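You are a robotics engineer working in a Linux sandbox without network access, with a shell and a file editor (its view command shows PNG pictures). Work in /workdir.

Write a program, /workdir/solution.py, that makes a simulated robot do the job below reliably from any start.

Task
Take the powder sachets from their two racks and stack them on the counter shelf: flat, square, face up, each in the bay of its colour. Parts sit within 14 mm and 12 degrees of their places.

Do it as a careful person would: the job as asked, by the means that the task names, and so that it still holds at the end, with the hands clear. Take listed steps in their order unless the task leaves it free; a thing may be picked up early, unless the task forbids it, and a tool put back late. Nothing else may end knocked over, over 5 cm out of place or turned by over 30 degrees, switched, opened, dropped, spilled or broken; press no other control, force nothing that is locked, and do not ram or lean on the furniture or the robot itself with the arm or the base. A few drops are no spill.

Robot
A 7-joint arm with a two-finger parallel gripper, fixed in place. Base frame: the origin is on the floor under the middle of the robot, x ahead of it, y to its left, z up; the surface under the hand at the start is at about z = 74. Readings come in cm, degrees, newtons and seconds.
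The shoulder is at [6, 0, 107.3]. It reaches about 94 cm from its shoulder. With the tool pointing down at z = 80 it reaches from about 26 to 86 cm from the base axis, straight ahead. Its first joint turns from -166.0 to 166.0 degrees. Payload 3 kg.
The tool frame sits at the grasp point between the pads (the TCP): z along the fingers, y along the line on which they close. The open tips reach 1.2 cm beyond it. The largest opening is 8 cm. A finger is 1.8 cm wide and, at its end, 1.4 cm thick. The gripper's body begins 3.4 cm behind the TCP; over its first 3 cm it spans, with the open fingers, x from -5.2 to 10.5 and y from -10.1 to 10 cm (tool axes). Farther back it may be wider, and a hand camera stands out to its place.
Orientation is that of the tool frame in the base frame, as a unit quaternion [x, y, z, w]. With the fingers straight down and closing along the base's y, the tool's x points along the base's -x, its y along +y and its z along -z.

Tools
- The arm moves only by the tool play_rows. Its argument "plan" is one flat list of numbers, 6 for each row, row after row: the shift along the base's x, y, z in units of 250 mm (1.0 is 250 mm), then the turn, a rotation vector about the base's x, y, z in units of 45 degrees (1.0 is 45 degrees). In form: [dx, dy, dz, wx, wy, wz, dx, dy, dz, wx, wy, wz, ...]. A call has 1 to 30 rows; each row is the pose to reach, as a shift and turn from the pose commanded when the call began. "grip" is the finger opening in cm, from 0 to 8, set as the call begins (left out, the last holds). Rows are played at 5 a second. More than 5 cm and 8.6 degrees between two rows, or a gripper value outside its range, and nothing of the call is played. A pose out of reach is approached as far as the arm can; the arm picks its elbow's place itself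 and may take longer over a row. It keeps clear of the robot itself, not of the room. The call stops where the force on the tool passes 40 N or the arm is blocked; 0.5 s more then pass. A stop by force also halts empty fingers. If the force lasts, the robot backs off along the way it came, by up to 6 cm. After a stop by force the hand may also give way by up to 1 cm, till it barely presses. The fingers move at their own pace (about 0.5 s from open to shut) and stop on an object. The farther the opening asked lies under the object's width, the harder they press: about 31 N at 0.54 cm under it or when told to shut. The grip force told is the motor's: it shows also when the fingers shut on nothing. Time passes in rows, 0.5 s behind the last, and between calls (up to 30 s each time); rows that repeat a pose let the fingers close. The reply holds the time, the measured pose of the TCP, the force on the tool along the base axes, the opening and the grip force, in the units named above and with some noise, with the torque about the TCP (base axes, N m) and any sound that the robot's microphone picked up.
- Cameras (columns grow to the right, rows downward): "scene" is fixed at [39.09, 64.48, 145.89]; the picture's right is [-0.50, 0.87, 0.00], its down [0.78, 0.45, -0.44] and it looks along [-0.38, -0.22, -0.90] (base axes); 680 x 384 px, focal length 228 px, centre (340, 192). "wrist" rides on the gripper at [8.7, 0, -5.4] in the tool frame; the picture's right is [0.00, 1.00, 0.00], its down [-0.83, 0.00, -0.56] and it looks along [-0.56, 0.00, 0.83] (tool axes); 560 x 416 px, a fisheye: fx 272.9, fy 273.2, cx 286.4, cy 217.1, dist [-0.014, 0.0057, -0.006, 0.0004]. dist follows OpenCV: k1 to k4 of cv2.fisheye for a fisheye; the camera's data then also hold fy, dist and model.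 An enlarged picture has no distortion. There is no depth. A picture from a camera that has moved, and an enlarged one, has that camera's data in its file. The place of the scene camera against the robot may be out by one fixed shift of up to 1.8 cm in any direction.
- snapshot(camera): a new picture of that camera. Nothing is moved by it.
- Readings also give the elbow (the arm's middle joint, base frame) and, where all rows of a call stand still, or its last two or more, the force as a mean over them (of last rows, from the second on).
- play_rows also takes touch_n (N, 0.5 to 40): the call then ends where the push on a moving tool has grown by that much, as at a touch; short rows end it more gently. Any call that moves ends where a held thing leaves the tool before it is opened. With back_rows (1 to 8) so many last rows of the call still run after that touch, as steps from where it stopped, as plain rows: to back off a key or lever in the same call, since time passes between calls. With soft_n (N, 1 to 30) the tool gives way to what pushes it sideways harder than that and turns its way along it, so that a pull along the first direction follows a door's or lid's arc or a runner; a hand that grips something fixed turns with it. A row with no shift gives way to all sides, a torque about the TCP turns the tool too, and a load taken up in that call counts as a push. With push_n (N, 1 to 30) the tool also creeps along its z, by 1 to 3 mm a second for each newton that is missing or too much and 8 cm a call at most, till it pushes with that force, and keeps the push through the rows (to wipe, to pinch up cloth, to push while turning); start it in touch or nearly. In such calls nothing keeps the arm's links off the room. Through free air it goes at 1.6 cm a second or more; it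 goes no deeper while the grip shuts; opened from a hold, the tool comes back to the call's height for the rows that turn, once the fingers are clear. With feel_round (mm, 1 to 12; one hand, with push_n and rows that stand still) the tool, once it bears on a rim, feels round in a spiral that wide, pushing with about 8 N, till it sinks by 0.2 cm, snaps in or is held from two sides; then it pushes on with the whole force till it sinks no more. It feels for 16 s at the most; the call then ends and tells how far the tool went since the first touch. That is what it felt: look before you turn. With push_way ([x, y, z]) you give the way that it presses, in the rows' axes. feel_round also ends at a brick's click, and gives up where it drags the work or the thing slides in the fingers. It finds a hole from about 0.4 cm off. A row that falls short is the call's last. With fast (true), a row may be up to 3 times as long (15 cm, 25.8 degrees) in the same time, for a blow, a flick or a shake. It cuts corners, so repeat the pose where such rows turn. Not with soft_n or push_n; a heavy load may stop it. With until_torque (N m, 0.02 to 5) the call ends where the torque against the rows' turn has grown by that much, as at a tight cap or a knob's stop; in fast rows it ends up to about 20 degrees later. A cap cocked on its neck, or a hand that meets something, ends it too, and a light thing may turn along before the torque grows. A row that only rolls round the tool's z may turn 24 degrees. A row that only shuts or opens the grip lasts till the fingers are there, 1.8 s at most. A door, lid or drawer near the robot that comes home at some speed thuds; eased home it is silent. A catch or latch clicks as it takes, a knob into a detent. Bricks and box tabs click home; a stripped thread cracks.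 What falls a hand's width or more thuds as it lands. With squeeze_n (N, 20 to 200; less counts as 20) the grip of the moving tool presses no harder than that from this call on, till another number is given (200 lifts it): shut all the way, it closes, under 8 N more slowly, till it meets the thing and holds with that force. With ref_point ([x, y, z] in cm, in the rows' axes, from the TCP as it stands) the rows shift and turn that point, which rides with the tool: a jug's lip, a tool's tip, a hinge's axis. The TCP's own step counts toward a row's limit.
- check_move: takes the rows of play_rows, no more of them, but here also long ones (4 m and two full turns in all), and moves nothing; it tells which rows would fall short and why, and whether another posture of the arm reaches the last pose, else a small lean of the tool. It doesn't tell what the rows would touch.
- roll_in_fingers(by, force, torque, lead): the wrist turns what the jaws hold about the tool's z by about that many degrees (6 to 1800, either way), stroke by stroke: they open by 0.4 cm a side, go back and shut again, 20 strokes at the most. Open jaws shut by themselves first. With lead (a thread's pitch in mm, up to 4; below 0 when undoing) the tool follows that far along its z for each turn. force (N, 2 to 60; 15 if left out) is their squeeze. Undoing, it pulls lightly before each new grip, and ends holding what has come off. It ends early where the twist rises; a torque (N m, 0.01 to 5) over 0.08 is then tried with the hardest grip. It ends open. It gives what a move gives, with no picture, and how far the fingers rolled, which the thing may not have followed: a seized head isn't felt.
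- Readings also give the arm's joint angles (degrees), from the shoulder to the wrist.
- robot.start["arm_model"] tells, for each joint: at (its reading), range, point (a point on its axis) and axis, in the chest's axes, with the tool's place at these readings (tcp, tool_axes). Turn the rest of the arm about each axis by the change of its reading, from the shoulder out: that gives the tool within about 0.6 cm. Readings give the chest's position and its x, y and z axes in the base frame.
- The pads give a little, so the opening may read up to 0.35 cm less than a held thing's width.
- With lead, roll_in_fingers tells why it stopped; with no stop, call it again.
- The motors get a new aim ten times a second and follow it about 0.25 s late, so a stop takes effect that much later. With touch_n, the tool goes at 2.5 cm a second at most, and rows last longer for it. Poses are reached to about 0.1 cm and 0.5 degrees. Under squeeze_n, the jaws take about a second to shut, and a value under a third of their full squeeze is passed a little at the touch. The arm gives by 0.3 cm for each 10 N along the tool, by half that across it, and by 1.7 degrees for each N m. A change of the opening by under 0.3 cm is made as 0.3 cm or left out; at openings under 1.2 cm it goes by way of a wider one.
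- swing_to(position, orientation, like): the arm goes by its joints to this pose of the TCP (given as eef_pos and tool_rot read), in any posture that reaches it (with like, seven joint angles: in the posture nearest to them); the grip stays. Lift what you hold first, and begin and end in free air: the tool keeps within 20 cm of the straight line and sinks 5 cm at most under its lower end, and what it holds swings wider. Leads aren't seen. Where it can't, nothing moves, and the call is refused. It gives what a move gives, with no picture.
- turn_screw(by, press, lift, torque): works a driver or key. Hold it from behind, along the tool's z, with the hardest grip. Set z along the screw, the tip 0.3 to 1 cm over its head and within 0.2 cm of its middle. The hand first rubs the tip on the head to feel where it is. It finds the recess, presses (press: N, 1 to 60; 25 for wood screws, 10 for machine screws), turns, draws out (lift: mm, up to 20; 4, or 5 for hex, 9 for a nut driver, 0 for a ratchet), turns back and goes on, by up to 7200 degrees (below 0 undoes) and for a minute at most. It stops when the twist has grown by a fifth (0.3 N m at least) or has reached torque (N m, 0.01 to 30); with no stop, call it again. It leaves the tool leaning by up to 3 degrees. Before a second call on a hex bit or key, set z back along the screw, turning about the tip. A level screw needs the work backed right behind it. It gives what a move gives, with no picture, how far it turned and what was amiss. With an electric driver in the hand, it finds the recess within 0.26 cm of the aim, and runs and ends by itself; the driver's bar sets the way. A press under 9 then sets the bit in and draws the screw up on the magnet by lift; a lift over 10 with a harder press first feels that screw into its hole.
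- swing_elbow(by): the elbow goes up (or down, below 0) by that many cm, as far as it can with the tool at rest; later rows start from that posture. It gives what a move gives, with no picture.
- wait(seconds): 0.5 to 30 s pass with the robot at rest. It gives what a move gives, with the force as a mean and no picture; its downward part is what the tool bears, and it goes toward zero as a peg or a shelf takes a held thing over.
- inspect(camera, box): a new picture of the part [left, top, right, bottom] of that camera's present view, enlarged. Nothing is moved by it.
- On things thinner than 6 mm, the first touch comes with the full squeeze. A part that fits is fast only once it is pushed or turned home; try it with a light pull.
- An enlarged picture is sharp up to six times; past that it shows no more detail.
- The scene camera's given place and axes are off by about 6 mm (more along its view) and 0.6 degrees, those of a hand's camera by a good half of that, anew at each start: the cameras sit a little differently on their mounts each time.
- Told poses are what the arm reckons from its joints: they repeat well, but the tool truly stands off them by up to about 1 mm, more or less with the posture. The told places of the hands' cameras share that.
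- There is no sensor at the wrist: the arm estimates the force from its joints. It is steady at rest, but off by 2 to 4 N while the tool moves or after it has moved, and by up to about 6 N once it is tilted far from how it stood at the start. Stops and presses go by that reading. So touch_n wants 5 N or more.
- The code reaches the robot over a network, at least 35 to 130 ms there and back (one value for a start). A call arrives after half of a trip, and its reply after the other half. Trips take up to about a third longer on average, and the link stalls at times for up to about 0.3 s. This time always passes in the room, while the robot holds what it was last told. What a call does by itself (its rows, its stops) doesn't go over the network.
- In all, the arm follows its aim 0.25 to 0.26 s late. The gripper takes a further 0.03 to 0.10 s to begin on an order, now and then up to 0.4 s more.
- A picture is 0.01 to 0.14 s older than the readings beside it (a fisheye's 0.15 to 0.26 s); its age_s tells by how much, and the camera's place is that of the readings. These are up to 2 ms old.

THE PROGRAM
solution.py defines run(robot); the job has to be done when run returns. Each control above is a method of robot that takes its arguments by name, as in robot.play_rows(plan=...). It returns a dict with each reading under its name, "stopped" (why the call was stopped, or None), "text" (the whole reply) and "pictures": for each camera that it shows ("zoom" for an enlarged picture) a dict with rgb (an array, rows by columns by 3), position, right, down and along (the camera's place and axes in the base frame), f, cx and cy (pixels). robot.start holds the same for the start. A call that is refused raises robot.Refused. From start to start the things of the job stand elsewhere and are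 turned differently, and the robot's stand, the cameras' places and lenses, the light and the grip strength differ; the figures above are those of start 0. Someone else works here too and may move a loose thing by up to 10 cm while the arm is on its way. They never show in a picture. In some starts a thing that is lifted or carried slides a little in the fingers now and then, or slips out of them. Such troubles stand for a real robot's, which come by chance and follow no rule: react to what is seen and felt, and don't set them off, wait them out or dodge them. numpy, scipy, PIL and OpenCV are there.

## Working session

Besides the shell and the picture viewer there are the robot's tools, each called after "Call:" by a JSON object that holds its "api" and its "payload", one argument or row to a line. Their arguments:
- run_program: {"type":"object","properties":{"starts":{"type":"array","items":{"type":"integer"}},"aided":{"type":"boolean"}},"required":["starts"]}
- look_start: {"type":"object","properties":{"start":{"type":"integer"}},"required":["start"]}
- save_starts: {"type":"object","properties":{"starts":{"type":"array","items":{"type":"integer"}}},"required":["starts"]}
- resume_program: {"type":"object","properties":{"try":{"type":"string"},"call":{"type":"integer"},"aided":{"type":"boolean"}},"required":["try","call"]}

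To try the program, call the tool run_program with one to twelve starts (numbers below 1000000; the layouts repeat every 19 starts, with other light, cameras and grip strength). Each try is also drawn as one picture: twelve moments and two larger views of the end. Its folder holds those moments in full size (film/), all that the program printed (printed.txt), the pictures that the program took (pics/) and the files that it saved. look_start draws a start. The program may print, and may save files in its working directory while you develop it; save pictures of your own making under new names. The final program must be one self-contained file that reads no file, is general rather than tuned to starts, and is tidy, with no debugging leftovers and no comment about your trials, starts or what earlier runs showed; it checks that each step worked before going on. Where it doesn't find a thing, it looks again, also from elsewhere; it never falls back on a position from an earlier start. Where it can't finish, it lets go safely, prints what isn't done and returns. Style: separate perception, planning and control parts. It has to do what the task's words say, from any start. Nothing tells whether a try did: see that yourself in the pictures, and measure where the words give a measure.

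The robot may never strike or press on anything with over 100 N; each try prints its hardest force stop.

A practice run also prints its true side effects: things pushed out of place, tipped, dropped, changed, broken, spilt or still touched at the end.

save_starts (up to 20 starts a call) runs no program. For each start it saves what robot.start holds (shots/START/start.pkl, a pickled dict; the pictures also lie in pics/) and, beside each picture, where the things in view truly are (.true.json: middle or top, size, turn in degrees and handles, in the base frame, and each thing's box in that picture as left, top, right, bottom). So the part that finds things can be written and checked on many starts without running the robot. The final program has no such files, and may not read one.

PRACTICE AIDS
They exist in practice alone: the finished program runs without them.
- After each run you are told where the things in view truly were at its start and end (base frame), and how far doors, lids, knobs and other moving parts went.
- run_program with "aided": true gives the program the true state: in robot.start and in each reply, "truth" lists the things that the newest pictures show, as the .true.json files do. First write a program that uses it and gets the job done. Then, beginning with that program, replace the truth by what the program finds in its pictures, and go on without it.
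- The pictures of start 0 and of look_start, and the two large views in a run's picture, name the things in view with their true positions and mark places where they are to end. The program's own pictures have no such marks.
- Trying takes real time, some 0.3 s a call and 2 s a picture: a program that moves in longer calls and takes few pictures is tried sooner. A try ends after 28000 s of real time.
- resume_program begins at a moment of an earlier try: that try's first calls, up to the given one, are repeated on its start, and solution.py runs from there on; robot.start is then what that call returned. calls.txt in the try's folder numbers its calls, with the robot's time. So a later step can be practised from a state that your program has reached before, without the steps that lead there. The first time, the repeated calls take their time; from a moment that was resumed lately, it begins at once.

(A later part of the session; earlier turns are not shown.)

```bash
cd /workdir; cat src/35_stray.py src/40_plan.py
```

```text
class Relief:
    """The heights at which the rays from an eye to the table's points first meet one of the things."""
    CELL, SPAN = 0.3, 48.0

    def __init__(self, eye, things):
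        self.eye, self.corner = eye, eye[:2] - self.SPAN
        steps = np.arange(0, 2 * self.SPAN, self.CELL)
        self.table = grid(self.corner[0] + steps, self.corner[1] + steps, [TABLE])[:, :, 0]
        self.height = self.hit_height(solids_of(things))

    @staticmethod
    def from_above(spot, things):
        return Relief(np.append(spot[:2], 1e4), things)

    def hit_height(self, solids):
        return self.eye[2] + first_hit(self.eye, self.table, solids) * (TABLE - self.eye[2])

    def cells(self, points):
        rays = points - self.eye
        cast = self.eye[:2] + rays[..., :2] * (TABLE - self.eye[2]) / rays[..., 2:]
        index = np.clip(np.rint((cast - self.corner) / self.CELL).astype(int), 0, len(self.table) - 1)
        return index[..., 0], index[..., 1]

    def clearance(self, points):
        return points[..., 2] - self.height[self.cells(points)]


class HueMap(Relief):
    """How strongly a view shows a colour's hue, and how far that is from what the known things would show."""

    def __init__(self, view, things, colour):
        super().__init__(view.camera.origin, things)
        along = view.colours(self.table)[1] @ HUES.T
        shown = np.clip(along.max(-1), 0, 1) * (along.argmax(-1) == COLOURS.index(colour))
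        expected = np.zeros_like(shown)
        for thing in things:
            for solid, hue in thing.patches(colour):
                expected[self.hit_height(Frame.on_table(thing.pose).place([solid])) > np.maximum(self.height - 0.2, TABLE)] = hue
        self.shown, self.surprise = (cv2.GaussianBlur(image, (0, 0), 1.3) for image in (shown, (shown - expected) ** 2 - shown ** 2))
        self.height[~view.sees(self.table)] = np.inf
        self.height[[0, -1]] = self.height[:, [0, -1]] = np.inf

    def gain(self, points, hues):
        """How much better the view is explained if the points have these hues."""
        cells = self.cells(points)
        return (self.surprise[cells] + hues * (2 * self.shown[cells] - hues)) * (points[..., 2] > self.height[cells] - 0.3)


def sachet_print():
    """Points all over a sachet, and the strength of its hue there on its face and on its back."""
    points = grid(np.linspace(-1, 1, 33)[1::2] * LENGTH / 2, np.linspace(-1, 1, 21)[1::2] * WIDTH / 2, [0.0]).reshape(-1, 3)
    x, y, _ = points.T

    def within(half_x, low_y, high_y):
        return np.clip(half_x - np.abs(x) + 0.5, 0, 1) * np.clip(np.minimum(y - low_y, high_y - y) + 0.5, 0, 1)

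    face = 0.8 - 0.2 * within(BAND_HALF, -3.8, BAND_NEAR) - 0.8 * within(BAND_HALF, BAND_NEAR, BAND_FAR)
    return points, face, 0.8 - 0.52 * within(6.3, -3.2, 3.2)


def explained(maps, relief, centres, axes):
    """How much of the views' colour a sachet explains in each of these poses; less if it floats or is inside something."""
    local, face, back = sachet_print()
    points = centres[:, None] + local @ axes.swapaxes(1, 2)
    clearance = relief.clearance(points)
    score = 0.3 * clearance.clip(-1, 0).mean(1) - 0.05 * (clearance.min(1) - 1.5).clip(0)
    for hue_map in maps:
        rays = hue_map.eye - centres
        facing = (rays * axes[:, :, 2]).sum(1) / rays[:, 2]
        area = (np.abs(facing) + 0.05) * ((hue_map.eye[2] - TABLE) / rays[:, 2]) ** 2
        surface = points + (0.25 * THICK * np.sign(facing)[:, None] * axes[:, :, 2])[:, None]
        score += area * hue_map.gain(surface, np.where(facing[:, None] > 0, face, back)).mean(1) / len(maps)
    return score


def fit_stray(maps, relief):
    """The score and frame (z out of its face) of the sachet that best explains the maps, by a random search."""
    x, y, _ = relief.eye
    spots = grid(x + np.arange(-30, 31), y + np.arange(-30, 31), np.arange(TABLE + 0.7, 92)).reshape(-1, 3)
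    gains = [np.mean([hue_map.gain(spots, hue) for hue_map in maps], 0) for hue in (0.28, 0.7)]
    chance = np.max(gains, 0).clip(1e-3) ** 2 * (relief.clearance(spots) < WIDTH)
    random = np.random.default_rng(0)
    centres = random.choice(spots, 4096, p=chance / chance.sum()) + random.normal(0, 1.5, (4096, 3))
    turns = Rotation.random(4096, random)
    flips = Rotation.from_rotvec(np.pi * np.vstack([np.eye(3), np.zeros((12, 3))]))
    scores = explained(maps, relief, centres, turns.as_matrix())
    for step, kept in zip(np.geomspace(2.0, 0.12, 36), np.geomspace(300, 2, 36).astype(int)):
        parents = np.argsort(-scores)[:kept].repeat(1500 // kept)
        noise = step * random.normal(size=(len(parents), 6)) * random.random((len(parents), 1))
        centres = centres[parents] + noise[:, :3]
        turns = Rotation.from_rotvec(noise[:, 3:] / 5) * turns[parents] * flips[random.integers(15, size=len(parents))]
        scores = explained(maps, relief, centres, turns.as_matrix()).reshape(kept, -1)
        scores = np.where(scores == scores.max(1, keepdims=True), scores, -9).ravel()
    best = scores.argmax()
    return scores[best], Frame(centres[best], turns[best].as_matrix())
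# =============================================================================
# Planning
# =============================================================================

REACH = 78.5                    # from the shoulder's axis, with the fingers down and the elbow still bent
HOVER, SWING, PARK = 96.0, 99.5, 108.0          # heights of the tool: on straight ways, on swings, at the end
CARRY = HOVER + PINCH - WIDTH                   # of a carried sachet's lower edge
SNUG_OPENING, PICK_OPENING, LAY_OPENING, WIDE_OPENING = 1.7, 2.3, 4.2, 8.0
LEAN = 16.0                     # of a sachet as it is stood in its bay, to keep the fingers off the right divider
LOWEST = 83.6                   # of the leaning tool, to keep the palm off the left divider
FOOT, HEEL = 1.15, 0.85         # from the divider to the middle of its lower edge: as stood, and once let go
AT_LIP = -BAY_DEEP - WALL - WIDTH / 2 - 0.6     # in the shelf's frame: of a sachet that lies crosswise before it
APPROACHES = ((0, 4.0), (0, 2.6), (15, 5.0), (30, 8.0), (42, 8.0), (54, 8.0))   # to a stray: out of its plane, and opening


def heading(degrees):
    return turn(UP, degrees)[:, 0]


def downward(point, yaw, tilt=0.0):
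    """The tool at a point with its fingers down; its camera is on the side opposite to `yaw`."""
    return Frame(np.array(point, float), turn(UP, yaw) @ turn((0, 1, 0), tilt) @ np.diag([-1.0, 1.0, -1.0]))


def at_height(tool, height):
    return tool.shifted(UP * (height - tool.origin[2]))


def upright(tool):
    """The tool turned the shortest way till its fingers point down."""
    axis = np.cross(tool.axes[:, 2], -UP)
    return Frame(tool.origin, turn(axis / (np.linalg.norm(axis) + 1e-9), angle_of(-tool.axes[2, 2])) @ tool.axes)


class Kinematics:
    """The arm's model, to choose postures with the elbow up."""

    def __init__(self, start):
        model = start["arm_model"]
        self.rest = np.array(model["at"], float)
        self.low, self.high = np.array(model["range"], float).T + [[6.0], [-6.0]]
        self.points = np.array(model["point"], float) + start["chest position"]
        self.axes = np.array(model["axis"], float)
        self.axes /= np.linalg.norm(self.axes, axis=1, keepdims=True)
        self.tool = Frame(np.array(model["tcp"], float) + start["chest position"], np.array(model["tool_axes"]).T)
        self.shoulder = self.points[1] * (1, 1, 0)

    def forward(self, joints):
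        """The tool's frame and the Jacobian (lengths in units of 30 cm) at these joint angles."""
        turns = Rotation.from_rotvec(self.axes * np.radians(joints - self.rest)[:, None]).as_matrix()
        link, points, axes = Frame(np.zeros(3), np.eye(3)), [], []
        for point, axis, rotation in zip(self.points, self.axes, turns):
            points.append(link.to_base(point))
            axes.append(link.axes @ axis)
            link = Frame(link.to_base(point - rotation @ point), link.axes @ rotation)
        tool = Frame(link.to_base(self.tool.origin), link.axes @ self.tool.axes)
        return tool, np.vstack([np.cross(axes, tool.origin - points).T / 30, np.transpose(axes)])

    def posture(self, goal):
        """Joint angles that put the tool at the goal, or None."""
        away = goal.origin - self.shoulder
        bearing = np.degrees(np.arctan2(away[1], away[0]))
        yaw = np.degrees(np.arctan2(-goal.axes[0, 1], goal.axes[1, 1]))
        middle = (self.low[6] + self.high[6]) / 2
        natural = np.array([bearing, 20, 0, 110, 0, 50, middle + wrap(bearing - yaw - middle)])
        joints = np.clip(natural, self.low, self.high)
        for step in range(50):
            tool, jacobian = self.forward(joints)
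            error = np.append((goal.origin - tool.origin) / 30, Rotation.from_matrix(goal.axes @ tool.axes.T).as_rotvec())
            free = np.ones(7, bool)
            for _ in range(2):
                part = jacobian * free
                inverse = part.T @ np.linalg.inv(part @ part.T + 1e-3 * np.eye(6))
                change = np.degrees(inverse @ error)
                if step < 20:
                    change += 0.3 * (np.eye(7) - inverse @ part) @ ((natural - joints) * free)
                free &= ~((joints <= self.low) & (change < 0) | (joints >= self.high) & (change > 0))
            joints = np.clip(joints + change * min(1, 20 / (np.abs(change).max() + 1e-9)), self.low, self.high)
        return joints if np.linalg.norm(error) < 0.005 else None

    def within_reach(self, tool):
        """The tool's frame, drawn in toward the shoulder as far as needed."""
        away = (tool.origin - self.shoulder) * (1, 1, 0)
        return tool.shifted(away * min(0, REACH / np.linalg.norm(away) - 1))

    def overreach(self, rack, slot):
        """How far the rack has to slide along its row toward the robot for the slot to be in reach."""
        along, across, _ = Frame.on_table(rack.pose).to_local(self.shoulder)
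        return rack.slot_x(slot) - along - np.sqrt(max(REACH ** 2 - across ** 2, 0))


def shelf_views(shelf):
    """Places from which to see the shelf: from its front first, then from its other sides."""
    frame, yaw = Frame.on_table(shelf.pose), shelf.pose[2]
    return [downward(frame.to_base((-3, 0, 104)), yaw, 8), downward(frame.to_base((0, 4, 102)), yaw - 90),
            downward(frame.to_base((0, -4, 102)), yaw + 90), downward(frame.to_base((0, 0, 97)), yaw + 180)]


def rack_views(shelf, side):
    """Places from which to see what stands beside the shelf."""
    frame, yaw = Frame.on_table(shelf.pose), shelf.pose[2]
    return [downward(frame.to_base((x, side * y, z)), yaw + 90 * side)
            for x, y, z in ((0, 28, 101), (-6, 24, 104), (4, 32, 104))]


def over_slot(rack, slot, height):
    """The tool over a slot, ready to pinch, with its camera on the side of the shelf."""
    return downward(Frame.on_table(rack.pose).to_base((rack.slot_x(slot), 0, height)), rack.pose[2] + 90 * rack.side)


def over_bay(shelf, bay, height, yaw=0.0):
    return downward(Frame.on_table(shelf.pose).to_base((0, shelf.bay_y(bay), height)), shelf.pose[2] + yaw)


def views_round(shelf, spot):
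    """Places from which to see a spot on or near the shelf from all sides."""
    return [at_height(downward(spot - 4 * heading(yaw), yaw), 103) for yaw in shelf.pose[2] + np.array([-90, 0, 90, 180])]


class Laying:
    """Places of the tool that stand a sachet by a wall of its bay and let it sink over, face up.

    Held by a long edge it stands by the right divider, else by the back wall; `bay` has its y the way it sinks.
    """

    def __init__(self, shelf, bay, hold):
        yaw, self.wall, self.foot = (0, BAY_WIDE, FOOT) if hold.span == WIDTH else (90, BAY_DEEP, 2 * FOOT)
        above = over_bay(shelf, bay, 0, yaw + (180 if hold.face > 0 else 0))
        self.hold, self.upright, self.level = hold, above.axes, shelf.level(bay)
        self.bay = Frame(above.to_base((-hold.offset, 0, 0)), turn(UP, shelf.pose[2] + yaw))

    def standing(self, lift=0.0):
        """The tool with the leaning sachet's lower edge `lift` above the stack; the higher, the wider of the wall."""
        sin, cos, reach = np.sin(np.radians(LEAN)), np.cos(np.radians(LEAN)), self.hold.span - self.hold.depth
        y = self.foot - self.wall + reach * sin + np.clip(0.2 * (lift - 0.5), 0, 0.6)
        z = max(self.level + THICK / 2 * sin + reach * cos + lift, LOWEST)
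        return Frame(self.bay.to_base((0, y, z)), turn(self.bay.axes[:, 0], -LEAN) @ self.upright)

    def entry(self):
        return at_height(self.standing(WIDTH), CARRY + self.hold.span - self.hold.depth)

    def propping(self, slope, opening):
        """The upright tool as one finger bears the sachet's top edge, as low as the palm may go."""
        span = self.hold.span - THICK
        pad = HEEL - self.wall + span * np.cos(np.radians(slope)) + THICK / 2
        tip = max(self.level + span * np.sin(np.radians(slope)), BACK_TOP + 0.4 - PALM - TIP)
        return Frame(self.bay.to_base((0, pad - opening / 2, tip + TIP)), self.upright)

    def released(self):
        """The tool once its finger has left the sachet."""
        return self.propping(30, LAY_OPENING).shifted(0.5 * (self.bay.axes[:, 1] + UP))


def plan_carry(shelf, tool, entry):
    """The way to a bay: turn first, then keep over the row of bays, clear of the counter before and behind it."""
    row = Frame.on_table(shelf.pose).axes[:, 1]
    aside = (tool.origin - entry.origin) @ row
    return [entry.shifted(np.sign(aside) * max(abs(aside) - 3.0, 0) * row), entry]


def needs_nudge(pose):
    """Whether a sachet at this pose in its bay is askew, or too far toward the front, where no wall holds it."""
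    return pose[0] < -0.75 or abs(pose[2]) > 7


def plan_nudge(shelf, bay, pose):
    """The tool before the front edge of a bay's top sachet, and where it has pushed that edge home."""
    tip = max(shelf.level(bay) - LAYER + 0.3, LIP_TOP + 0.3)
    home = Frame.on_table(shelf.pose).to_base((-LENGTH / 2 - FINGER_HALF, shelf.bay_y(bay), tip + TIP))
    return [downward(home - way * heading(shelf.pose[2]), shelf.pose[2]) for way in (2.5 - min(pose[0], 0), 0.0)]


def in_shelf(shelf, stray):
    """A stray's place in the shelf's frame, its turn from lying square (-90 to 90) and its slope."""
    along = Frame.on_table(shelf.pose).axes.T @ stray.axes[:, 0]
    return (Frame.on_table(shelf.pose).to_local(stray.origin), wrap(2 * np.degrees(np.arctan2(along[1], along[0]))) / 2,
            angle_of(abs(stray.axes[2, 2])))


def on_its_stack(shelf, bay, stray):
    """Whether a stray lies face up on the bay's stack, a nudge at most from its place."""
    (x, y, z), yaw, slope = in_shelf(shelf, stray)
    placed = abs(x) < 2.8 and abs(y - shelf.bay_y(bay)) < 2.5 and abs(z - shelf.level(bay)) < 2.3
    return placed and abs(yaw) < 14 and slope < 12 and stray.axes[2, 2] > 0


def finger_points(opening):
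    """Points all over the fingers, in the tool frame."""
    points = grid(FINGER_HALF * np.arange(-1, 1.1, 0.5), BOTH, np.arange(0, 1.1, 0.25), np.arange(-PALM, TIP + 0.1, 0.46))
    x, side, share, z = points.reshape(-1, 4).T
    return np.c_[x, side * (opening / 2 + share * (FINGER_THICK + 1.1 * (z < -0.6))), z]


def body_points():
    """Points all over the palm, the camera and the wrist, in the tool frame."""
    parts = [grid(np.linspace(-3.2, 3.2, 15), np.linspace(-10.1, 10.1, 43), (-PALM, -5, -7, -10)),
             grid(np.linspace(-5.2, 11.3, 35), np.linspace(-1.8, 1.8, 9), (-5.7, -8, -10.7)),
             grid(np.linspace(-6, 6, 9), np.linspace(-6, 6, 9), (-12, -18, -24, -30))]
    return np.vstack([part.reshape(-1, 3) for part in parts])


def way_in(place):
    """How the fingers come to a place among the things: from above, and the last part along themselves."""
    before = place.shifted(-5 * place.axes[:, 2])
    return [at_height(before, SWING), before, place]


def effort(places, points, relief, kinematics):
    """How far the elbow folds on the way in to the places and through them; infinite if the hand has no room or the arm no posture."""
    above, before, first = way_in(places[0])
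    places = [above, above.toward(before, 0.6), before, before.toward(first, 0.5), before.toward(first, 0.75), *places]
    if any(relief.clearance(place.to_base(points)).min() < 0.2 for place in reversed(places)):
        return np.inf
    postures = np.array(list(takewhile(lambda posture: posture is not None, map(kinematics.posture, places))))
    return postures[:, 3].max() if len(postures) == len(places) and np.abs(np.diff(postures, axis=0)).max() < 150 else np.inf


@dataclass
class Pinch:
    """A way to take up a stray: the tool passes an edge between its fingers and raises it till it lies in line."""
    hold: Hold
    opening: float
    path: list
    cost: float


def pinches(stray):
    """Ways to take a stray by one of its edges, whether there is room for them or not."""
    normal = stray.axes[:, 2] * np.sign(stray.axes[2, 2])
    for (axis, span, edge), sign in product(((0, LENGTH, WIDTH), (1, WIDTH, LENGTH)), BOTH):
        out = sign * stray.axes[:, axis]
        along = np.cross(out, normal)
        for (rise, opening), depth, side in product(APPROACHES, (PINCH, 1.0, 0.2), BOTH):
            inward, upper = -turn(along, rise) @ out, turn(along, rise) @ normal
            if inward[2] > -0.6 or upper[2] < -0.1:
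                continue
            axes = np.c_[np.cross(side * upper, inward), side * upper, inward]
            for offset in np.linspace(-1, 1, 9) * (edge / 2 - 1.5):
                hinge = stray.origin - offset * axes[:, 0] - span / 2 * out
                path = [Frame(hinge + span * turn(along, angle) @ out + depth * inward
                              + min(opening / 2 - 1.2, span * np.radians(rise - angle)) * upper, axes)
                        for angle in np.linspace(0, rise, 5)]
                cost = rise / 15 + abs(offset) / 2 + 1.5 * (PINCH - depth) + 4 * (1 + inward[2]) + 4 / opening
                yield Pinch(Hold(np.sign(stray.axes[:, 2] @ normal) * side, span, depth, offset), opening,
                            path, cost)


def plan_pinch(stray, relief, kinematics):
    """The surest way to take up a stray by an edge that stands free, or None."""
    body = body_points()
    for pinch in sorted(pinches(stray), key=lambda pinch: pinch.cost):
        if effort(pinch.path[::4], np.vstack([finger_points(pinch.opening), body]), relief, kinematics) < np.inf:
            return pinch
    return None


class Scoop:
    """A way to take up a stray that lies flat: one pad of the open, leaning tool pushes it against a wall and raises it.

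    In a bay that is the back wall, on the counter the shelf's lip.  The edge stays on the pad only while
    it is pressed, so the way keeps cutting into the wall, and the light shelf gives by a centimetre or two.
    """
    CUT = (0, 10, 30, 50), (0.4, 1.0, 1.7, 2.2)     # slopes of the sachet, and the cut at each
    SLIDE = (72, 85)

    def __init__(self, shelf, stray, side, lean):
        (x, y, _), yaw, _ = in_shelf(shelf, stray)
        self.shelf, self.side, self.lean = shelf, side, lean
        if x > -BAY_DEEP:
            bay = shelf.bay_at(y)
            self.wall, self.level, self.y, self.span, edge = BAY_DEEP, shelf.level(bay), shelf.bay_y(bay), LENGTH, WIDTH
            self.first, self.knee, self.sink = 15.0, 3.1, LAYER
            low, high = self.level + 0.05, max(self.level + 0.25, LIP_TOP + 0.55)
        else:
            self.wall, self.level, self.y, self.span, edge = -BAY_DEEP - WALL, TABLE, y, WIDTH, LENGTH
            self.first, self.knee, self.sink, yaw = 11.0, 1.5, 0.0, wrap(2 * (yaw - 90)) / 2
            low, high = TABLE + 0.35, TABLE + 0.45
        middles = [(np.array([x, y, 0]) - 1.5 * heading(yaw), yaw)]
        middles += [(np.array([self.touching(edge, angle), self.y, 0]), angle) for angle in np.linspace(yaw, 0, 5)]
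        self.pushing = [self.pad(middle - self.span / 2 * heading(angle) + high * UP, self.first, angle) for middle, angle in middles]
        self.raising = [self.bearing(slope, self.level + THICK / 2 - low) for slope in np.r_[0:20:4, np.linspace(20, self.SLIDE[1] - lean, 12)]]
        self.raising.append(self.in_line())
        face = np.sign(stray.axes[2, 2] * self.raising[-1].axes[:, 1] @ heading(shelf.pose[2]))
        self.hold = Hold(face, self.span)

    def touching(self, edge, yaw):
        """The x of the sachet's middle as it meets the wall at that angle."""
        return self.wall - self.span / 2 * np.cos(np.radians(yaw)) - edge / 2 * abs(np.sin(np.radians(yaw)))

    def leaning(self, lean, yaw=0.0):
        """The axes of the tool as it leans away from the wall, and its directions toward the wall and to the wrist."""
        leaning = turn(UP, self.shelf.pose[2] + yaw) @ turn((0, 1, 0), -lean)
        return leaning @ downward(UP, 90 * self.side).axes, leaning[:, 0], leaning[:, 2]

    def pad(self, point, lean, yaw=0.0, depth=0.0):
        """The tool with the near finger's pad at a point in the shelf's frame, `depth` from its tip."""
        axes, ahead, back = self.leaning(lean, yaw)
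        return Frame(Frame.on_table(self.shelf.pose).to_base(point) + WIDE_OPENING / 2 * ahead + (TIP - depth) * back, axes)

    def edge(self, slope):
        """Where the near edge is held; the far one sinks as the sachet rolls over its thinning end."""
        foot = self.level + max(THICK / 2 - self.knee * np.tan(np.radians(slope)), -self.sink)
        return (self.wall + np.interp(slope, *self.CUT) - self.span * np.cos(np.radians(slope)), self.y,
                foot + self.span * np.sin(np.radians(slope)))

    def bearing(self, slope, depth):
        """The tool as it bears the near edge; once the sachet is steep, that edge slides up the pad."""
        lean = np.interp(slope, (4, 20), (self.first, self.lean))
        return self.pad(self.edge(slope), lean, depth=np.interp(slope + lean, self.SLIDE, (depth, PINCH + TIP)))

    def in_line(self):
        axes, ahead, _ = self.leaning(self.lean)
        return self.pad(self.edge(90 - self.lean), self.lean, depth=PINCH + TIP).shifted(-(WIDE_OPENING - THICK) / 2 * ahead)


def plan_scoop(shelf, stray, relief, kinematics):
    """The way to take up a stray that lies flat, lengthwise on a stack or crosswise at the lip, or None."""
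    (x, y, z), yaw, slope = in_shelf(shelf, stray)
    bay = shelf.bay_at(y)
    on_stack = x > -BAY_DEEP and abs(yaw) < 35 and shelf.counts[bay] and z < shelf.level(bay) + 2.5
    at_lip = abs(x - AT_LIP) < 2 and abs(yaw) > 78 and z < TABLE + 1.5
    if slope > 15 or abs(y) > 1.4 * BAY_PITCH or not (on_stack or at_lip):
        return None
    for lean, side in product((35.0, 28.0, 21.0, 15.0), BOTH):
        scoop = Scoop(shelf, stray, side, lean)
        if effort([scoop.pushing[0], *scoop.raising[::4], scoop.raising[-1]], body_points(), relief, kinematics) < np.inf:
            return scoop
    return None


def astride_wall(pose, bay):
    """The tool ready to pinch the top of the back wall of a shelf that stands at this pose."""
    return downward(Frame.on_table(pose).to_base((BAY_DEEP + WALL / 2, Shelf.bay_y(bay), BACK_TOP + 0.5)), pose[2] + 90)
```

```bash
cd /workdir; cat src/50_control.py src/60_job.py
```

```text
# =============================================================================
# Control
# =============================================================================

class Setback(Exception):
    """A step did not work."""


class Lost(Exception):
    """A sachet is nowhere to be seen."""


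class Arm:
    """Moves of the tool to frames in the base, and pictures of its camera."""

    def __init__(self, robot):
        self.robot, self.state = robot, robot.start
        self.kinematics = Kinematics(robot.start)
        self.mount = np.zeros(6)
        self.settled = False    # whether a picture, which is a little old, would show the tool where it is

    @property
    def tool(self):
        return Frame(np.array(self.state["eef_pos"], float), Rotation.from_quat(self.state["tool_rot"]).as_matrix())

    @property
    def gap(self):
        return self.state["finger_gap"]

    def holds(self):
        return 0.15 < self.gap < 1.25 * THICK and self.state["grip_force"] > 8

    def swing(self, goal):
        """Rise into free air and go to the goal; False if there is no way or the move was stopped."""
        posture = self.kinematics.posture(goal)
        if posture is None or not self.rise(HOVER - 1):
            return False
        try:
            self.state = self.robot.swing_to(position=goal.origin.tolist(), like=posture.tolist(),
                                             orientation=Rotation.from_matrix(goal.axes).as_quat().tolist())
        except self.robot.Refused:
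            return False
        self.settled = False
        return not self.state["stopped"]

    def move(self, *goals, step=3.0, spin=None, rest=0, **options):
        """Go straight through the goals at `step` cm and `spin` degrees a row, then rest; False if it fell short."""
        path, spin = [self.tool], spin or min(8.0, 4 * step)
        for goal in goals:
            last = path[-1]
            count = int(max(np.linalg.norm(goal.origin - last.origin) / step, np.linalg.norm(last.turn_to(goal)) / spin)) + 1
            path += [last.toward(goal, (k + 1) / count) for k in range(count)]
        path += [path[-1]] * rest
        for first in range(0, len(path) - 1, 30):
            begin = path[first]
            rows = [np.append((frame.origin - begin.origin) / 25, begin.turn_to(frame) / 45)
                    for frame in path[first + 1:first + 31]]
            try:
                self.state = self.robot.play_rows(plan=np.concatenate(rows).tolist(), **options)
            except self.robot.Refused:
                return False
            self.settled = rest > 0 and not self.state["stopped"]
            if self.state["stopped"]:
                return False
        return np.linalg.norm(self.tool.origin - path[-1].origin) < 0.5

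    def carry(self, goal, *onward):
        """Go straight to the goal, turning the way that the wrist's range allows, and on from there."""
        posture = self.kinematics.posture(goal)
        if posture is None:
            return False
        midway = self.kinematics.forward((posture + self.state["joint angles"]) / 2)[0]
        halfway = self.tool.toward(goal, 0.5)
        if halfway.axes[:, 0] @ midway.axes[:, 0] < 0:
            halfway = Frame(halfway.origin, turn(UP, 180) @ halfway.axes)
        return self.move(halfway, goal, *onward, step=5.0, spin=16.0, rest=1, fast=True)

    def rise(self, height, step=3.0):
        return self.tool.origin[2] > height - 0.3 or self.move(at_height(self.tool, height), step=step)

    def grip(self, opening):
        self.move(rest=4, grip=opening)

    def look(self):
        if not self.settled:
            self.move(rest=1)
        picture = self.robot.snapshot(camera="wrist")["pictures"]["wrist"]
        return View(picture, self.tool, hand_solids(self.gap), self.mount)

    def views_from(self, places):
        """A view from each of the places that the arm gets to, or from as near as it reaches."""
        for place in places:
            if self.swing(self.kinematics.within_reach(place)):
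                yield self.look()


# =============================================================================
# The job
# =============================================================================

ATTEMPTS = 6        # at each step
ROUNDS = 2          # through all the sachets


class Survey:
    """Takes the camera round, and keeps the poses and contents of the shelf and the racks."""

    def __init__(self, arm):
        self.arm, self.shelf, self.racks = arm, None, []

    def others(self, thing):
        return [other for other in (self.shelf, *self.racks) if other is not thing]

    def find_shelf(self):
        """Find the shelf, read its labels and calibrate the camera on it."""
        shoulder = self.arm.kinematics.shoulder
        for height in (108, 115):
            for bearing in (25, 0, 50, -25, -50):
                for view in self.arm.views_from([downward(shoulder + 38 * heading(bearing) + height * UP, bearing)]):
                    ahead = Shelf(np.append((shoulder + 55 * heading(bearing))[:2], bearing))
                    support, pose = search(view, ahead, (), 35.0, 60.0)
                    if support > 0.25 and self.examine(Shelf(pose)):
                        return
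        raise Setback("the shelf was not found")

    def examine(self, shelf):
        views = list(self.arm.views_from(shelf_views(shelf)))
        if len(views) < 3:
            return False
        shelf.pose = search(views[0], shelf, (), 12.0, 20.0)[1]
        mount, support = calibrate(views, shelf)
        shelf.colours = read_bays(views[0], shelf)
        if support < SURE or not shelf.colours:
            return False
        self.shelf, self.arm.mount = shelf, mount
        return True

    def find_rack(self, side):
        """Find the rack on one side of the shelf, and read it."""
        beside = np.append(Frame.on_table(self.shelf.pose).to_base((2, side * 33, 0))[:2], self.shelf.pose[2])
        rack = Rack(beside, side)
        for radius in (14.0, 24.0):
            for view in self.arm.views_from(rack_views(self.shelf, side)):
                support, pose = search(view, rack, self.others(rack), radius, 35.0)
                if support > SURE:
                    rack.pose = pose
                    self.racks.append(rack)
                    return self.read_rack(rack, [read_slots(view, rack)])
        raise Setback(f"{rack} was not found")

    def row_views(self, rack, slots):
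        """Views of the rack from over these slots, or from over the last place of its row that is in reach."""
        for slot in slots:
            slot -= max(self.arm.kinematics.overreach(rack, slot), 0) / PITCH
            for view in self.arm.views_from([over_slot(rack, slot, HOVER)]):
                if self.update(view, rack):
                    yield view

    def read_rack(self, rack, readings):
        """Add readings from along the rack's row until each unread slot's colour and facing are plain."""
        for view in self.row_views(rack, (0.5, 5.5, 2.5, 7, 4, 1.5)):
            readings.append(read_slots(view, rack))
            if len(readings) > 2:
                rack.slots = [new if old is UNREAD else old for old, new in zip(rack.slots, judge_slots(readings))]
            if UNREAD not in rack.slots:
                return

    def recount(self, rack):
        """Look into the slots again, for sachets that are gone from theirs or have dropped into another."""
        for view in self.row_views(rack, (7, 4, 1)):
            under = Frame.on_table(rack.pose).to_local(view.tool.origin)[0]
            for slot, sachet in enumerate(rack.slots):
                if abs(rack.slot_x(slot) - under) < 1.15 * PITCH:
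                    rack.slots[slot] = (sachet or UNREAD) if slot_filled(view, rack, slot) else None
        if UNREAD in rack.slots:
            self.read_rack(rack, [])

    def update(self, view, thing):
        pose = track(view, thing, self.others(thing))
        if pose is not None:
            thing.pose = pose
        return pose is not None

    def confirm(self, thing):
        """A view that shows the thing still standing where it stood: from here, or else from elsewhere."""
        before = thing.pose
        lookouts = shelf_views(thing)[:3] if thing is self.shelf else rack_views(self.shelf, thing.side)
        view = next((view for view in chain([self.arm.look()], self.arm.views_from(lookouts)) if self.update(view, thing)), None)
        if view is None or apart(before, thing.pose):
            raise Setback(f"{thing} was not {'where expected' if view else 'to be seen'}")
        return view

    def approach(self, thing, place):
        if not self.arm.swing(place):
            raise Setback(f"the hand did not get to {thing}")
        view = self.confirm(thing)
        if np.linalg.norm(view.tool.origin - place.origin) > 1.0:
            raise Setback(f"{thing} was not plain to see from close by")
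        return view

    def things(self):
        return [self.shelf, *self.racks, *Beyond.all_round(self.shelf, self.racks)]

    def find_stray(self, colour, spot):
        """The frame of a sachet of that colour that lies about near the spot, or None."""
        for _ in range(2):
            views = list(self.arm.views_from(views_round(self.shelf, spot)))
            if len(views) < 2:
                return None
            any(self.update(view, self.shelf) for view in views)
            maps = [HueMap(view, self.things(), colour) for view in views]
            score, stray = fit_stray(maps, Relief.from_above(spot, self.things()))
            if score < 0.035:
                return None
            if np.hypot(*(stray.origin - spot)[:2]) < 12:
                break
            spot = stray.origin
        return stray

    def stack_grown(self, bay):
        places = [over_bay(self.shelf, bay, SWING + 2, yaw) for yaw in (0, 180)]
        views = [view for view in self.arm.views_from(places) if self.update(view, self.shelf)]
        return len(views) == 2 and stack_grown(views, self.shelf, bay)


class Job:
    """Moves the sachets one by one, colour by colour, and notes what it could not do."""

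    def __init__(self, robot):
        self.arm = Arm(robot)
        self.survey = Survey(self.arm)
        self.setbacks = {}      # the last one of each task that is still open
        self.closed = set()     # bays on which nothing more may be laid

    @property
    def shelf(self):
        return self.survey.shelf

    def attempt(self, step, recover, *arguments):
        """Repeat a step until it works, recovering after each setback."""
        for left in reversed(range(ATTEMPTS)):
            try:
                return step(*arguments)
            except Setback:
                recover()
                if not left:
                    raise

    def let_go(self):
        """Open the fingers, if they are shut, and take them straight up."""
        if self.arm.gap < PICK_OPENING - 0.3:
            self.arm.grip(PICK_OPENING)
        self.arm.rise(HOVER, step=1.5)

    def lift_clear(self):
        """Take the held sachet back up to where it can be carried."""
        self.arm.rise(HOVER, step=1.5)

    # ---- at the racks

    def pinch(self, rack, slot):
        """Shut the fingers on the top edge of the sachet in a slot."""
        arm = self.arm
        view = self.survey.approach(rack, over_slot(rack, slot, HOVER))
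        if not slot_filled(view, rack, slot):
            raise Setback("its slot is empty")
        arm.move(over_slot(rack, slot, SACHET_TOP + 6), grip=PICK_OPENING)
        if not arm.move(over_slot(rack, slot, SACHET_TOP - 0.8), step=0.5, touch_n=8):
            raise Setback("the fingers met something on their way down")
        # Their thick roots pass between the neighbours only once the fingers are nearly shut.
        arm.move(arm.tool, arm.tool, over_slot(rack, slot, SACHET_TOP - PINCH), step=0.25, touch_n=8, grip=SNUG_OPENING)
        arm.grip(0)
        if not arm.holds() or not pinched_right(arm.look(), rack.slots[slot].colour):
            raise Setback("the fingers missed it")

    def slide(self, rack, distance):
        """Draw the rack in along its row by the pinched sachet, or push it back."""
        before, row = self.arm.tool, heading(rack.pose[2])
        slid = self.arm.move(before.shifted(-distance * row), step=0.5, touch_n=15)
        drawn = (before.origin - self.arm.tool.origin) @ row
        rack.pose, rack.drawn = rack.pose - drawn * row, rack.drawn + drawn
        if not slid:
            raise Setback(f"{rack} did not slide")

    def take(self, rack, slot):
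        """Lift a sachet out; gives the hold on it, or None if it slipped and did not fall back into its slot.

        A rack is drawn in while some of its sachets are out of reach, and pushed back once none are.
        """
        arm, filled = self.arm, rack.known()
        if arm.kinematics.overreach(rack, slot) > 0.5:
            self.pinch(rack, filled[0])
            self.slide(rack, arm.kinematics.overreach(rack, filled[-1]))
            self.let_go()
        self.pinch(rack, slot)
        room = -arm.kinematics.overreach(rack, filled[-1])
        if rack.drawn > 0.5 and (room > rack.drawn or len(filled) == 1):
            self.slide(rack, -min(rack.drawn, room))
        if arm.rise(HOVER, step=1.5) and arm.holds():
            return Hold(np.sign(rack.slots[slot].facing * heading(rack.pose[2]) @ arm.tool.axes[:, 1]))
        self.let_go()
        if slot_filled(self.survey.approach(rack, over_slot(rack, slot, HOVER)), rack, slot):
            raise Setback("it slipped back into its slot")
        return None

    def return_rack(self, rack):
        """Push back a rack that is still drawn in."""
        known = rack.known()
        if not known:
            raise Setback("it holds no sachet to push it by")
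        self.pinch(rack, known[0])
        self.slide(rack, -min(rack.drawn, -self.arm.kinematics.overreach(rack, known[0])))
        self.let_go()

    def put_back(self, rack, slot):
        """Lower the held sachet into its slot."""
        self.survey.approach(rack, over_slot(rack, slot, SWING))
        self.arm.move(over_slot(rack, slot, SACHET_TOP + WIDTH), over_slot(rack, slot, SACHET_TOP - PINCH),
                      step=0.5, touch_n=8)
        if self.arm.tool.origin[2] > SACHET_TOP + 1.5:
            raise Setback("it did not go back into its slot")

    # ---- at the shelf

    def stand(self, bay, hold):
        """Set the held sachet on its lower edge on the stack; gives the plan to go on with, or None if it fell."""
        arm, shelf = self.arm, self.shelf
        entry = Laying(shelf, bay, hold).entry()
        if arm.carry(*plan_carry(shelf, arm.tool, entry)):
            self.survey.confirm(shelf)
        if not arm.holds():
            return None
        laying = Laying(shelf, bay, hold)
        if np.linalg.norm(arm.tool.origin - entry.origin) > 1.0 and not arm.carry(laying.entry()) and arm.holds():
            raise Setback("the hand did not get to the shelf")
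        if arm.move(laying.standing(3.5), step=2.0):
            arm.move(laying.standing(0.5), step=0.25, touch_n=6)
        elif arm.holds():
            raise Setback("it met something on its way down")
        return laying if arm.holds() else None

    def tip_over(self, laying):
        """Let the standing sachet sink over, with a finger under it as far as the hand can follow."""
        arm = self.arm
        arm.grip(PICK_OPENING)
        arm.move(laying.propping(57, PICK_OPENING), step=0.6)
        arm.move(*(laying.propping(slope, LAY_OPENING) for slope in (48, 40, 30)), laying.released(),
                 step=0.5, grip=LAY_OPENING)

    def see_top(self, bay):
        """The pose in its bay of the top sachet; looks from here first, then from elsewhere."""
        places = [over_bay(self.shelf, bay, SWING + 2, yaw) for yaw in (0, 180)] + shelf_views(self.shelf)[1:3]
        for view in chain([self.arm.look()], self.arm.views_from(places)):
            pose = read_top(view, self.shelf, bay) if self.survey.update(view, self.shelf) else None
            if pose is not None:
                return pose
        return None

    def square_up(self, bay):
        """See that the top sachet lies in its place, and push it home from the front while it doesn't."""
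        arm = self.arm
        for left in reversed(range(3)):
            arm.rise(SWING)
            pose = self.see_top(bay)
            if pose is None:
                self.closed.add(bay)
                raise Setback("the top sachet does not lie flat and face up")
            if not needs_nudge(pose):
                return
            before, home = plan_nudge(self.shelf, bay, pose)
            if left and arm.swing(at_height(before, HOVER)) and arm.move(before, step=0.5, touch_n=8):
                arm.move(home, step=0.3, touch_n=10)
                arm.move(before, step=1.0)
        raise Setback("the top sachet lies askew or too far forward")

    def in_order(self, bay):
        if not self.arm.swing(over_bay(self.shelf, bay, SWING + 2)):
            return False
        return self.see_top(bay) is not None if self.shelf.counts[bay] else floor_bare(self.arm.look(), self.shelf, bay)

    # ---- after a fall

    def reach_down(self, place, opening):
        """Bring the fingers to a place among the things; False if they touched something on the last part."""
        above, before, _ = way_in(place)
        if not self.arm.swing(above) or not self.arm.move(before, step=0.5, touch_n=10, grip=opening):
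            raise Setback("the hand did not get to it")
        return self.arm.move(place, step=0.3, touch_n=6)

    def lift_stray(self, hold):
        """Shut the fingers on a stray's edge, lift it over the things and turn the hand upright."""
        arm = self.arm
        arm.grip(0)
        high = CARRY + hold.span + abs(hold.offset) / 2
        if not arm.holds() or not arm.move(at_height(arm.tool, high), step=0.5, touch_n=12):
            raise Setback("it did not come up")
        arm.move(upright(arm.tool), spin=6.0)
        return hold

    def pinch_up(self, pinch):
        arm, (first, *raising) = self.arm, pinch.path
        if not self.reach_down(first, pinch.opening) or not arm.move(*raising, step=0.5, touch_n=12):
            arm.move(arm.tool.shifted(-4 * arm.tool.axes[:, 2]), step=1.0)
            raise Setback("the fingers met something on their way to it")
        return self.lift_stray(pinch.hold)

    def scoop_up(self, scoop):
        arm, (first, *pushing) = self.arm, scoop.pushing
        if not self.reach_down(first, WIDE_OPENING) or not arm.move(*pushing, step=0.4, spin=2.0, touch_n=12):
            raise Setback("the fingers met something on their way to it")
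        arm.move(*scoop.raising, step=0.8)
        return self.lift_stray(scoop.hold)

    def draw_back(self, home, slack):
        """Draw the shelf back by its rear wall, if scoops have shoved it farther than the slack from its home."""
        arm, shelf = self.arm, self.shelf
        for _ in range(4):
            if not any(self.survey.update(view, shelf) for view in arm.views_from(shelf_views(shelf))):
                return
            off = [np.linalg.norm(astride_wall(home, bay).origin - astride_wall(shelf.pose, bay).origin) for bay in range(BAYS)]
            if max(off) < slack:
                return
            bay = 1 if min(off) > 0.6 * max(off) else int(np.argmax(off))
            if self.reach_down(astride_wall(shelf.pose, bay), PICK_OPENING):
                arm.grip(0)
                arm.move(astride_wall(home, bay), step=0.3, touch_n=20)
            self.let_go()

    def retrieve(self, bay, spots, home):
        """Take up again a fallen sachet, looking round each of the spots; None if it lies on its stack already."""
        shelf, survey = self.shelf, self.survey
        self.draw_back(home, 2.5)
        stray = next(filter(None, (survey.find_stray(shelf.colours[bay], spot) for spot in spots)), None)
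        if (stray is None or on_its_stack(shelf, bay, stray)) and survey.stack_grown(bay):
            return None
        if stray is None:
            raise Lost("it fell and was not found again")
        spots[0] = stray.origin
        relief = Relief.from_above(stray.origin, survey.things())
        if pinch := plan_pinch(stray, relief, self.arm.kinematics):
            return self.pinch_up(pinch)
        if scoop := plan_scoop(shelf, stray, relief, self.arm.kinematics):
            return self.scoop_up(scoop)
        raise Lost("it fell and lies where the fingers can't get at it")

    # ---- the whole

    def lay(self, bay, hold):
        """Lay the held sachet on its stack; False if it fell."""
        laying = self.attempt(self.stand, self.lift_clear, bay, hold)
        if laying:
            self.tip_over(laying)
        return laying is not None

    def transfer(self, rack, slot, bay):
        hold = self.attempt(self.take, self.let_go, rack, slot)
        rack.slots[slot] = None
        if not (hold and self.lay(bay, hold)):
            self.make_good(bay)
        self.shelf.counts[bay] += 1
        self.square_up(bay)

    def make_good(self, bay):
        """Bring a fallen sachet onto its stack."""
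        home = self.shelf.pose
        try:
            for _ in range(ATTEMPTS):
                self.let_go()
                spots = [self.arm.tool.origin, *Frame.on_table(home).to_base([(-14, 12, 0), (-14, -12, 0)])]
                hold = self.attempt(self.retrieve, self.let_go, bay, spots, home)
                if hold is None or self.lay(bay, hold) and self.survey.stack_grown(bay):
                    return self.draw_back(home, 1.5)
            raise Setback("it fell again and again")
        except (Setback, Lost) as failure:
            self.let_go()
            self.closed.update(other for other in range(BAYS) if not self.in_order(other))
            raise Setback(str(failure)) from None

    def perform(self, task, step, *arguments):
        """Do a step; if it fails, let go, note that and leave the way free for the next."""
        self.setbacks.pop(task, None)
        try:
            step(*arguments)
        except Setback as setback:
            self.setbacks[task] = setback
            self.let_go()

    def fill(self, bay, most=None):
        """Bring the bay its sachets, or so many of them, from the nearer rack first."""
        colour = self.shelf.colours[bay]
        racks = sorted(self.survey.racks, key=lambda rack: -rack.side * self.shelf.bay_y(bay))
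        places = [(rack, slot) for rack in racks for slot in reversed(rack.filled()) if rack.slots[slot].colour == colour]
        for rack, slot in places[:most]:
            if bay not in self.closed:
                self.perform(f"the {colour} sachet from slot {slot + 1} of {rack}", self.transfer, rack, slot, bay)

    def work(self):
        survey = self.survey
        survey.find_shelf()
        for side in (1, -1):
            self.perform(f"the sachets on the {SIDES[side]}", survey.find_rack, side)
        # A sachet that falls on another can be scooped up; on a bay's bare floor it lies sunk behind the lip.
        for bay in (0, BAYS - 1, *range(1, BAYS - 1)):
            self.fill(bay, most=1)
        for _ in range(ROUNDS):
            if any(rack.filled() for rack in survey.racks):
                for bay in range(BAYS):
                    self.fill(bay)
                for rack in survey.racks:
                    survey.recount(rack)
        for rack in survey.racks:
            if rack.drawn > 1.5:
                self.perform(f"pushing back {rack}", self.attempt, self.return_rack, self.let_go, rack)
        for bay, colour in enumerate(self.shelf.colours):
            if self.shelf.counts[bay] and self.arm.swing(over_bay(self.shelf, bay, SWING)):
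                self.perform(f"the {colour} stack", self.square_up, bay)

    def report(self):
        lines = [f"{task}: {setback}" for task, setback in self.setbacks.items()]
        lines += [f"{len(rack.filled())} sachets are left in {rack}" for rack in self.survey.racks if rack.filled()]
        return "\n".join(f"Not done: {line}" for line in lines) or f"Done: {sum(self.shelf.counts)} sachets are stacked."


def run(robot):
    job = Job(robot)
    job.perform("the job", job.work)
    job.arm.rise(PARK)
    print(job.report())
```

```bash
cd /workdir; cat dev/falls.py; python3 dev/falls.py 009 2>&1 | cut -c1-220 | head -30; python3 dev/falls.py 021 2>&1 | cut -c1-220 | head; diff src_v5/40_plan.py src/40_plan.py | head -150
```

```text
exec(open('/workdir/dev/lib.py').read())
import re,os
for d in sorted(glob.glob('/workdir/runs/0*_start*')):
    if not os.path.exists(d+'/out.txt') or 'calibrate' not in open(d+'/out.txt').read() or d.split('/')[-1][:3]<sys.argv[1]: continue
    L=open(d+'/out.txt').read().split('\n'); F=None; cur=''; nt=0; ev=[]
    for i,l in enumerate(L):
        if l.startswith('calibrate'):
            p=[float(x) for x in re.search(r'\[(.*?)\]',l).group(1).split()]; F=Frame.on_table(p)
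        if l.startswith('== transfer'): cur=l[16:].split(' drawn')[0]; nt+=1
        m=re.match(r'\s+#(\d+) (\w+) (\S+) \[(.*?)\] F .* g (\S+) (\S+) q',l)
        if m:
            g,f=float(m.group(5)),float(m.group(6)); held=0.5<g<1.6 and f>8
            if i and globals().get('was') and g<0.3:
                c=F.to_local(eval('['+m.group(4)+']'))
                if c[2]>92 or abs(c[1])<19: ev.append(f'#{m.group(1)} {m.group(2)} {cur} at {c.round(0)}')
                else: ev.append('lift')
            was=held
    print(d.split('/')[-1],nt,'; '.join(ev))
011_start11 15 lift
011_start4 16 
011_start6 11 
012_start6 6 
013_start10 18 
013_start11 18 lift
013_start4 18 
013_start6 18 
013_start8 18 
013_start9 13 #158 swing right rack 3 0 [4, 0, 0] at [  4. -12. 100.]
014_start8 6 
015_start0 18 #210 play_ left rack 8 1 [6, 0, 0] at [-0. -2. 85.]
015_start11 18 
015_start12 18 #135 swing right rack 3 0 [4, 0, 0] at [  8.  -2. 100.]; lift
015_start14 18 
015_start16 18 
015_start9 13 #68 play_ left rack 6 0 [0, 0, 0] at [ 0. 10. 94.]
016_start13 6 
016_start15 8 
016_start3 10 
017_start17 5 
017_start3 4 
018_start1 11 #80 swing left rack 6 0 [0, 0, 0] at [ -5. -18.  95.]; #136 swing left rack 0 0 [0, 0, 0] at [ -4. -19.  95.]; #180 swing right rack 8 0 [0, 0, 0] at [ -5. -22. 103.]
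018_start18 3 #106 swing left rack 4 0 [0, 0, 0] at [ -4. -16.  90.]; #159 swing right rack 8 0 [0, 0, 0] at [ -4. -17.  91.]
019_start1 8 
019_start18 15 
020_start10 4 
020_start12 8 
020_start15 4 
020_start2 3 lift
021_start19 8 
021_start20 18 lift
021_start21 18 #114 play_ right rack 8 0 [3, 0, 0] at [-0. 10. 96.]
021_start22 18 
021_start23 18 #103 play_ right rack 8 0 [3, 0, 0] at [ 1.  8. 96.]; #142 play_ right rack 3 0 [3, 0, 0] at [-1. -0. 96.]
021_start24 13 
021_start25 18 
021_start26 18 
021_start27 18 
021_start28 18 #184 play_ left rack 8 1 [6, 0, 0] at [ 0. -2. 86.]; lift; lift
153a154,160
> def plan_carry(shelf, tool, entry):
>     """The way to a bay: turn first, then keep over the row of bays, clear of the counter before and behind it."""
>     row = Frame.on_table(shelf.pose).axes[:, 1]
>     aside = (tool.origin - entry.origin) @ row
>     return [entry.shifted(np.sign(aside) * max(abs(aside) - 3.0, 0) * row), entry]
> 
> 
253,254c260,261
<     In a bay that is the back wall, on the counter the shelf's lip.  The edge holds on the pad by friction
<     alone, so the way keeps cutting into the wall, and the light shelf gives by about a centimetre.
---
>     In a bay that is the back wall, on the counter the shelf's lip.  The edge stays on the pad only while
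>     it is pressed, so the way keeps cutting into the wall, and the light shelf gives by a centimetre or two.
255a263,264
>     CUT = (0, 10, 30, 50), (0.4, 1.0, 1.7, 2.2)     # slopes of the sachet, and the cut at each
>     SLIDE = (72, 85)
263c272
<             self.first, self.sink = 15.0, -0.8
---
>             self.first, self.knee, self.sink = 15.0, 3.1, LAYER
267,268c276,277
<             self.first, self.sink, yaw = 11.0, 0.15, wrap(2 * (yaw - 90)) / 2
<             low, high = TABLE + 0.3, TABLE + 0.5
---
>             self.first, self.knee, self.sink, yaw = 11.0, 1.5, 0.0, wrap(2 * (yaw - 90)) / 2
>             low, high = TABLE + 0.35, TABLE + 0.45
272,273c281
<         self.pushing.append(self.pad((self.wall - self.span, self.y, low), self.first))
<         self.raising = [self.bearing(slope, self.level + THICK / 2 - low) for slope in np.r_[0:16:2.5, 20:66 - lean:5]]
---
>         self.raising = [self.bearing(slope, self.level + THICK / 2 - low) for slope in np.r_[0:20:4, np.linspace(20, self.SLIDE[1] - lean, 12)]]
276c284
<         self.hold = Hold(face, self.span, PINCH - 0.3)
---
>         self.hold = Hold(face, self.span)
291a300,305
>     def edge(self, slope):
>         """Where the near edge is held; the far one sinks as the sachet rolls over its thinning end."""
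>         foot = self.level + max(THICK / 2 - self.knee * np.tan(np.radians(slope)), -self.sink)
>         return (self.wall + np.interp(slope, *self.CUT) - self.span * np.cos(np.radians(slope)), self.y,
>                 foot + self.span * np.sin(np.radians(slope)))
> 
294,298c308,309
<         sin, cos = np.sin(np.radians(slope)), np.cos(np.radians(slope))
<         x = self.wall + np.interp(slope, (0, 10, 45), (0.2, 0.75, 1.7)) - self.span * cos
<         z = self.level + self.span * sin + max(THICK / 2 - BEVEL * sin, self.sink)
<         return self.pad((x, self.y, z), np.interp(slope, (7, 20), (self.first, self.lean)),
<                         depth=np.interp(slope + self.lean, (58, 75), (depth, 2.5)))
---
>         lean = np.interp(slope, (4, 20), (self.first, self.lean))
>         return self.pad(self.edge(slope), lean, depth=np.interp(slope + lean, self.SLIDE, (depth, PINCH + TIP)))
301,303c312,313
<         axes, _, back = self.leaning(self.lean)
<         foot = Frame.on_table(self.shelf.pose).to_base((self.wall + 1.0, self.y, self.level + self.sink))
<         return Frame(foot + (self.span - PINCH) * back, axes)
---
>         axes, ahead, _ = self.leaning(self.lean)
>         return self.pad(self.edge(90 - self.lean), self.lean, depth=PINCH + TIP).shifted(-(WIDE_OPENING - THICK) / 2 * ahead)
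314c324
<     for lean, side in product((20.0, 15.0), BOTH):
---
>     for lean, side in product((35.0, 28.0, 21.0, 15.0), BOTH):
318,335d327
<     return None
< 
< 
< def plan_drag(shelf, stray, relief, kinematics):
<     """Places of the tool, pressing on a stray on the counter, that drag it to where it can be scooped up; or None."""
<     (x, y, z), yaw, slope = in_shelf(shelf, stray)
<     if x > -BAY_DEEP or slope > 25 or z > TABLE + 4:
<         return None
<     frame, crosswise, clear = Frame.on_table(shelf.pose), 90 * np.sign(yaw), AT_LIP - 4.0
<     for goal in (0, 7, -7, 14, -14):
<         there = Frame(frame.to_base((AT_LIP, goal, TABLE + THICK / 2)), turn(UP, shelf.pose[2] + 90))
<         if plan_scoop(shelf, there, relief, kinematics):
<             poses = ((x, y, yaw), (min(x, clear), y, yaw), (clear, goal, yaw), (clear, goal, crosswise), (AT_LIP, goal, crosswise))
<             paths = [[downward(frame.to_base((*at, z + THICK / 2 + TIP)), shelf.pose[2] + angle + grasp, tilt) for *at, angle in poses]
<                      for grasp, tilt in product((0, 90, 180, 270), 15 * BOTH)]
<             efforts = [effort(path, body_points(), relief, kinematics) for path in paths]
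<             if min(efforts) < np.inf:
<                 return paths[np.argmin(efforts)]
```

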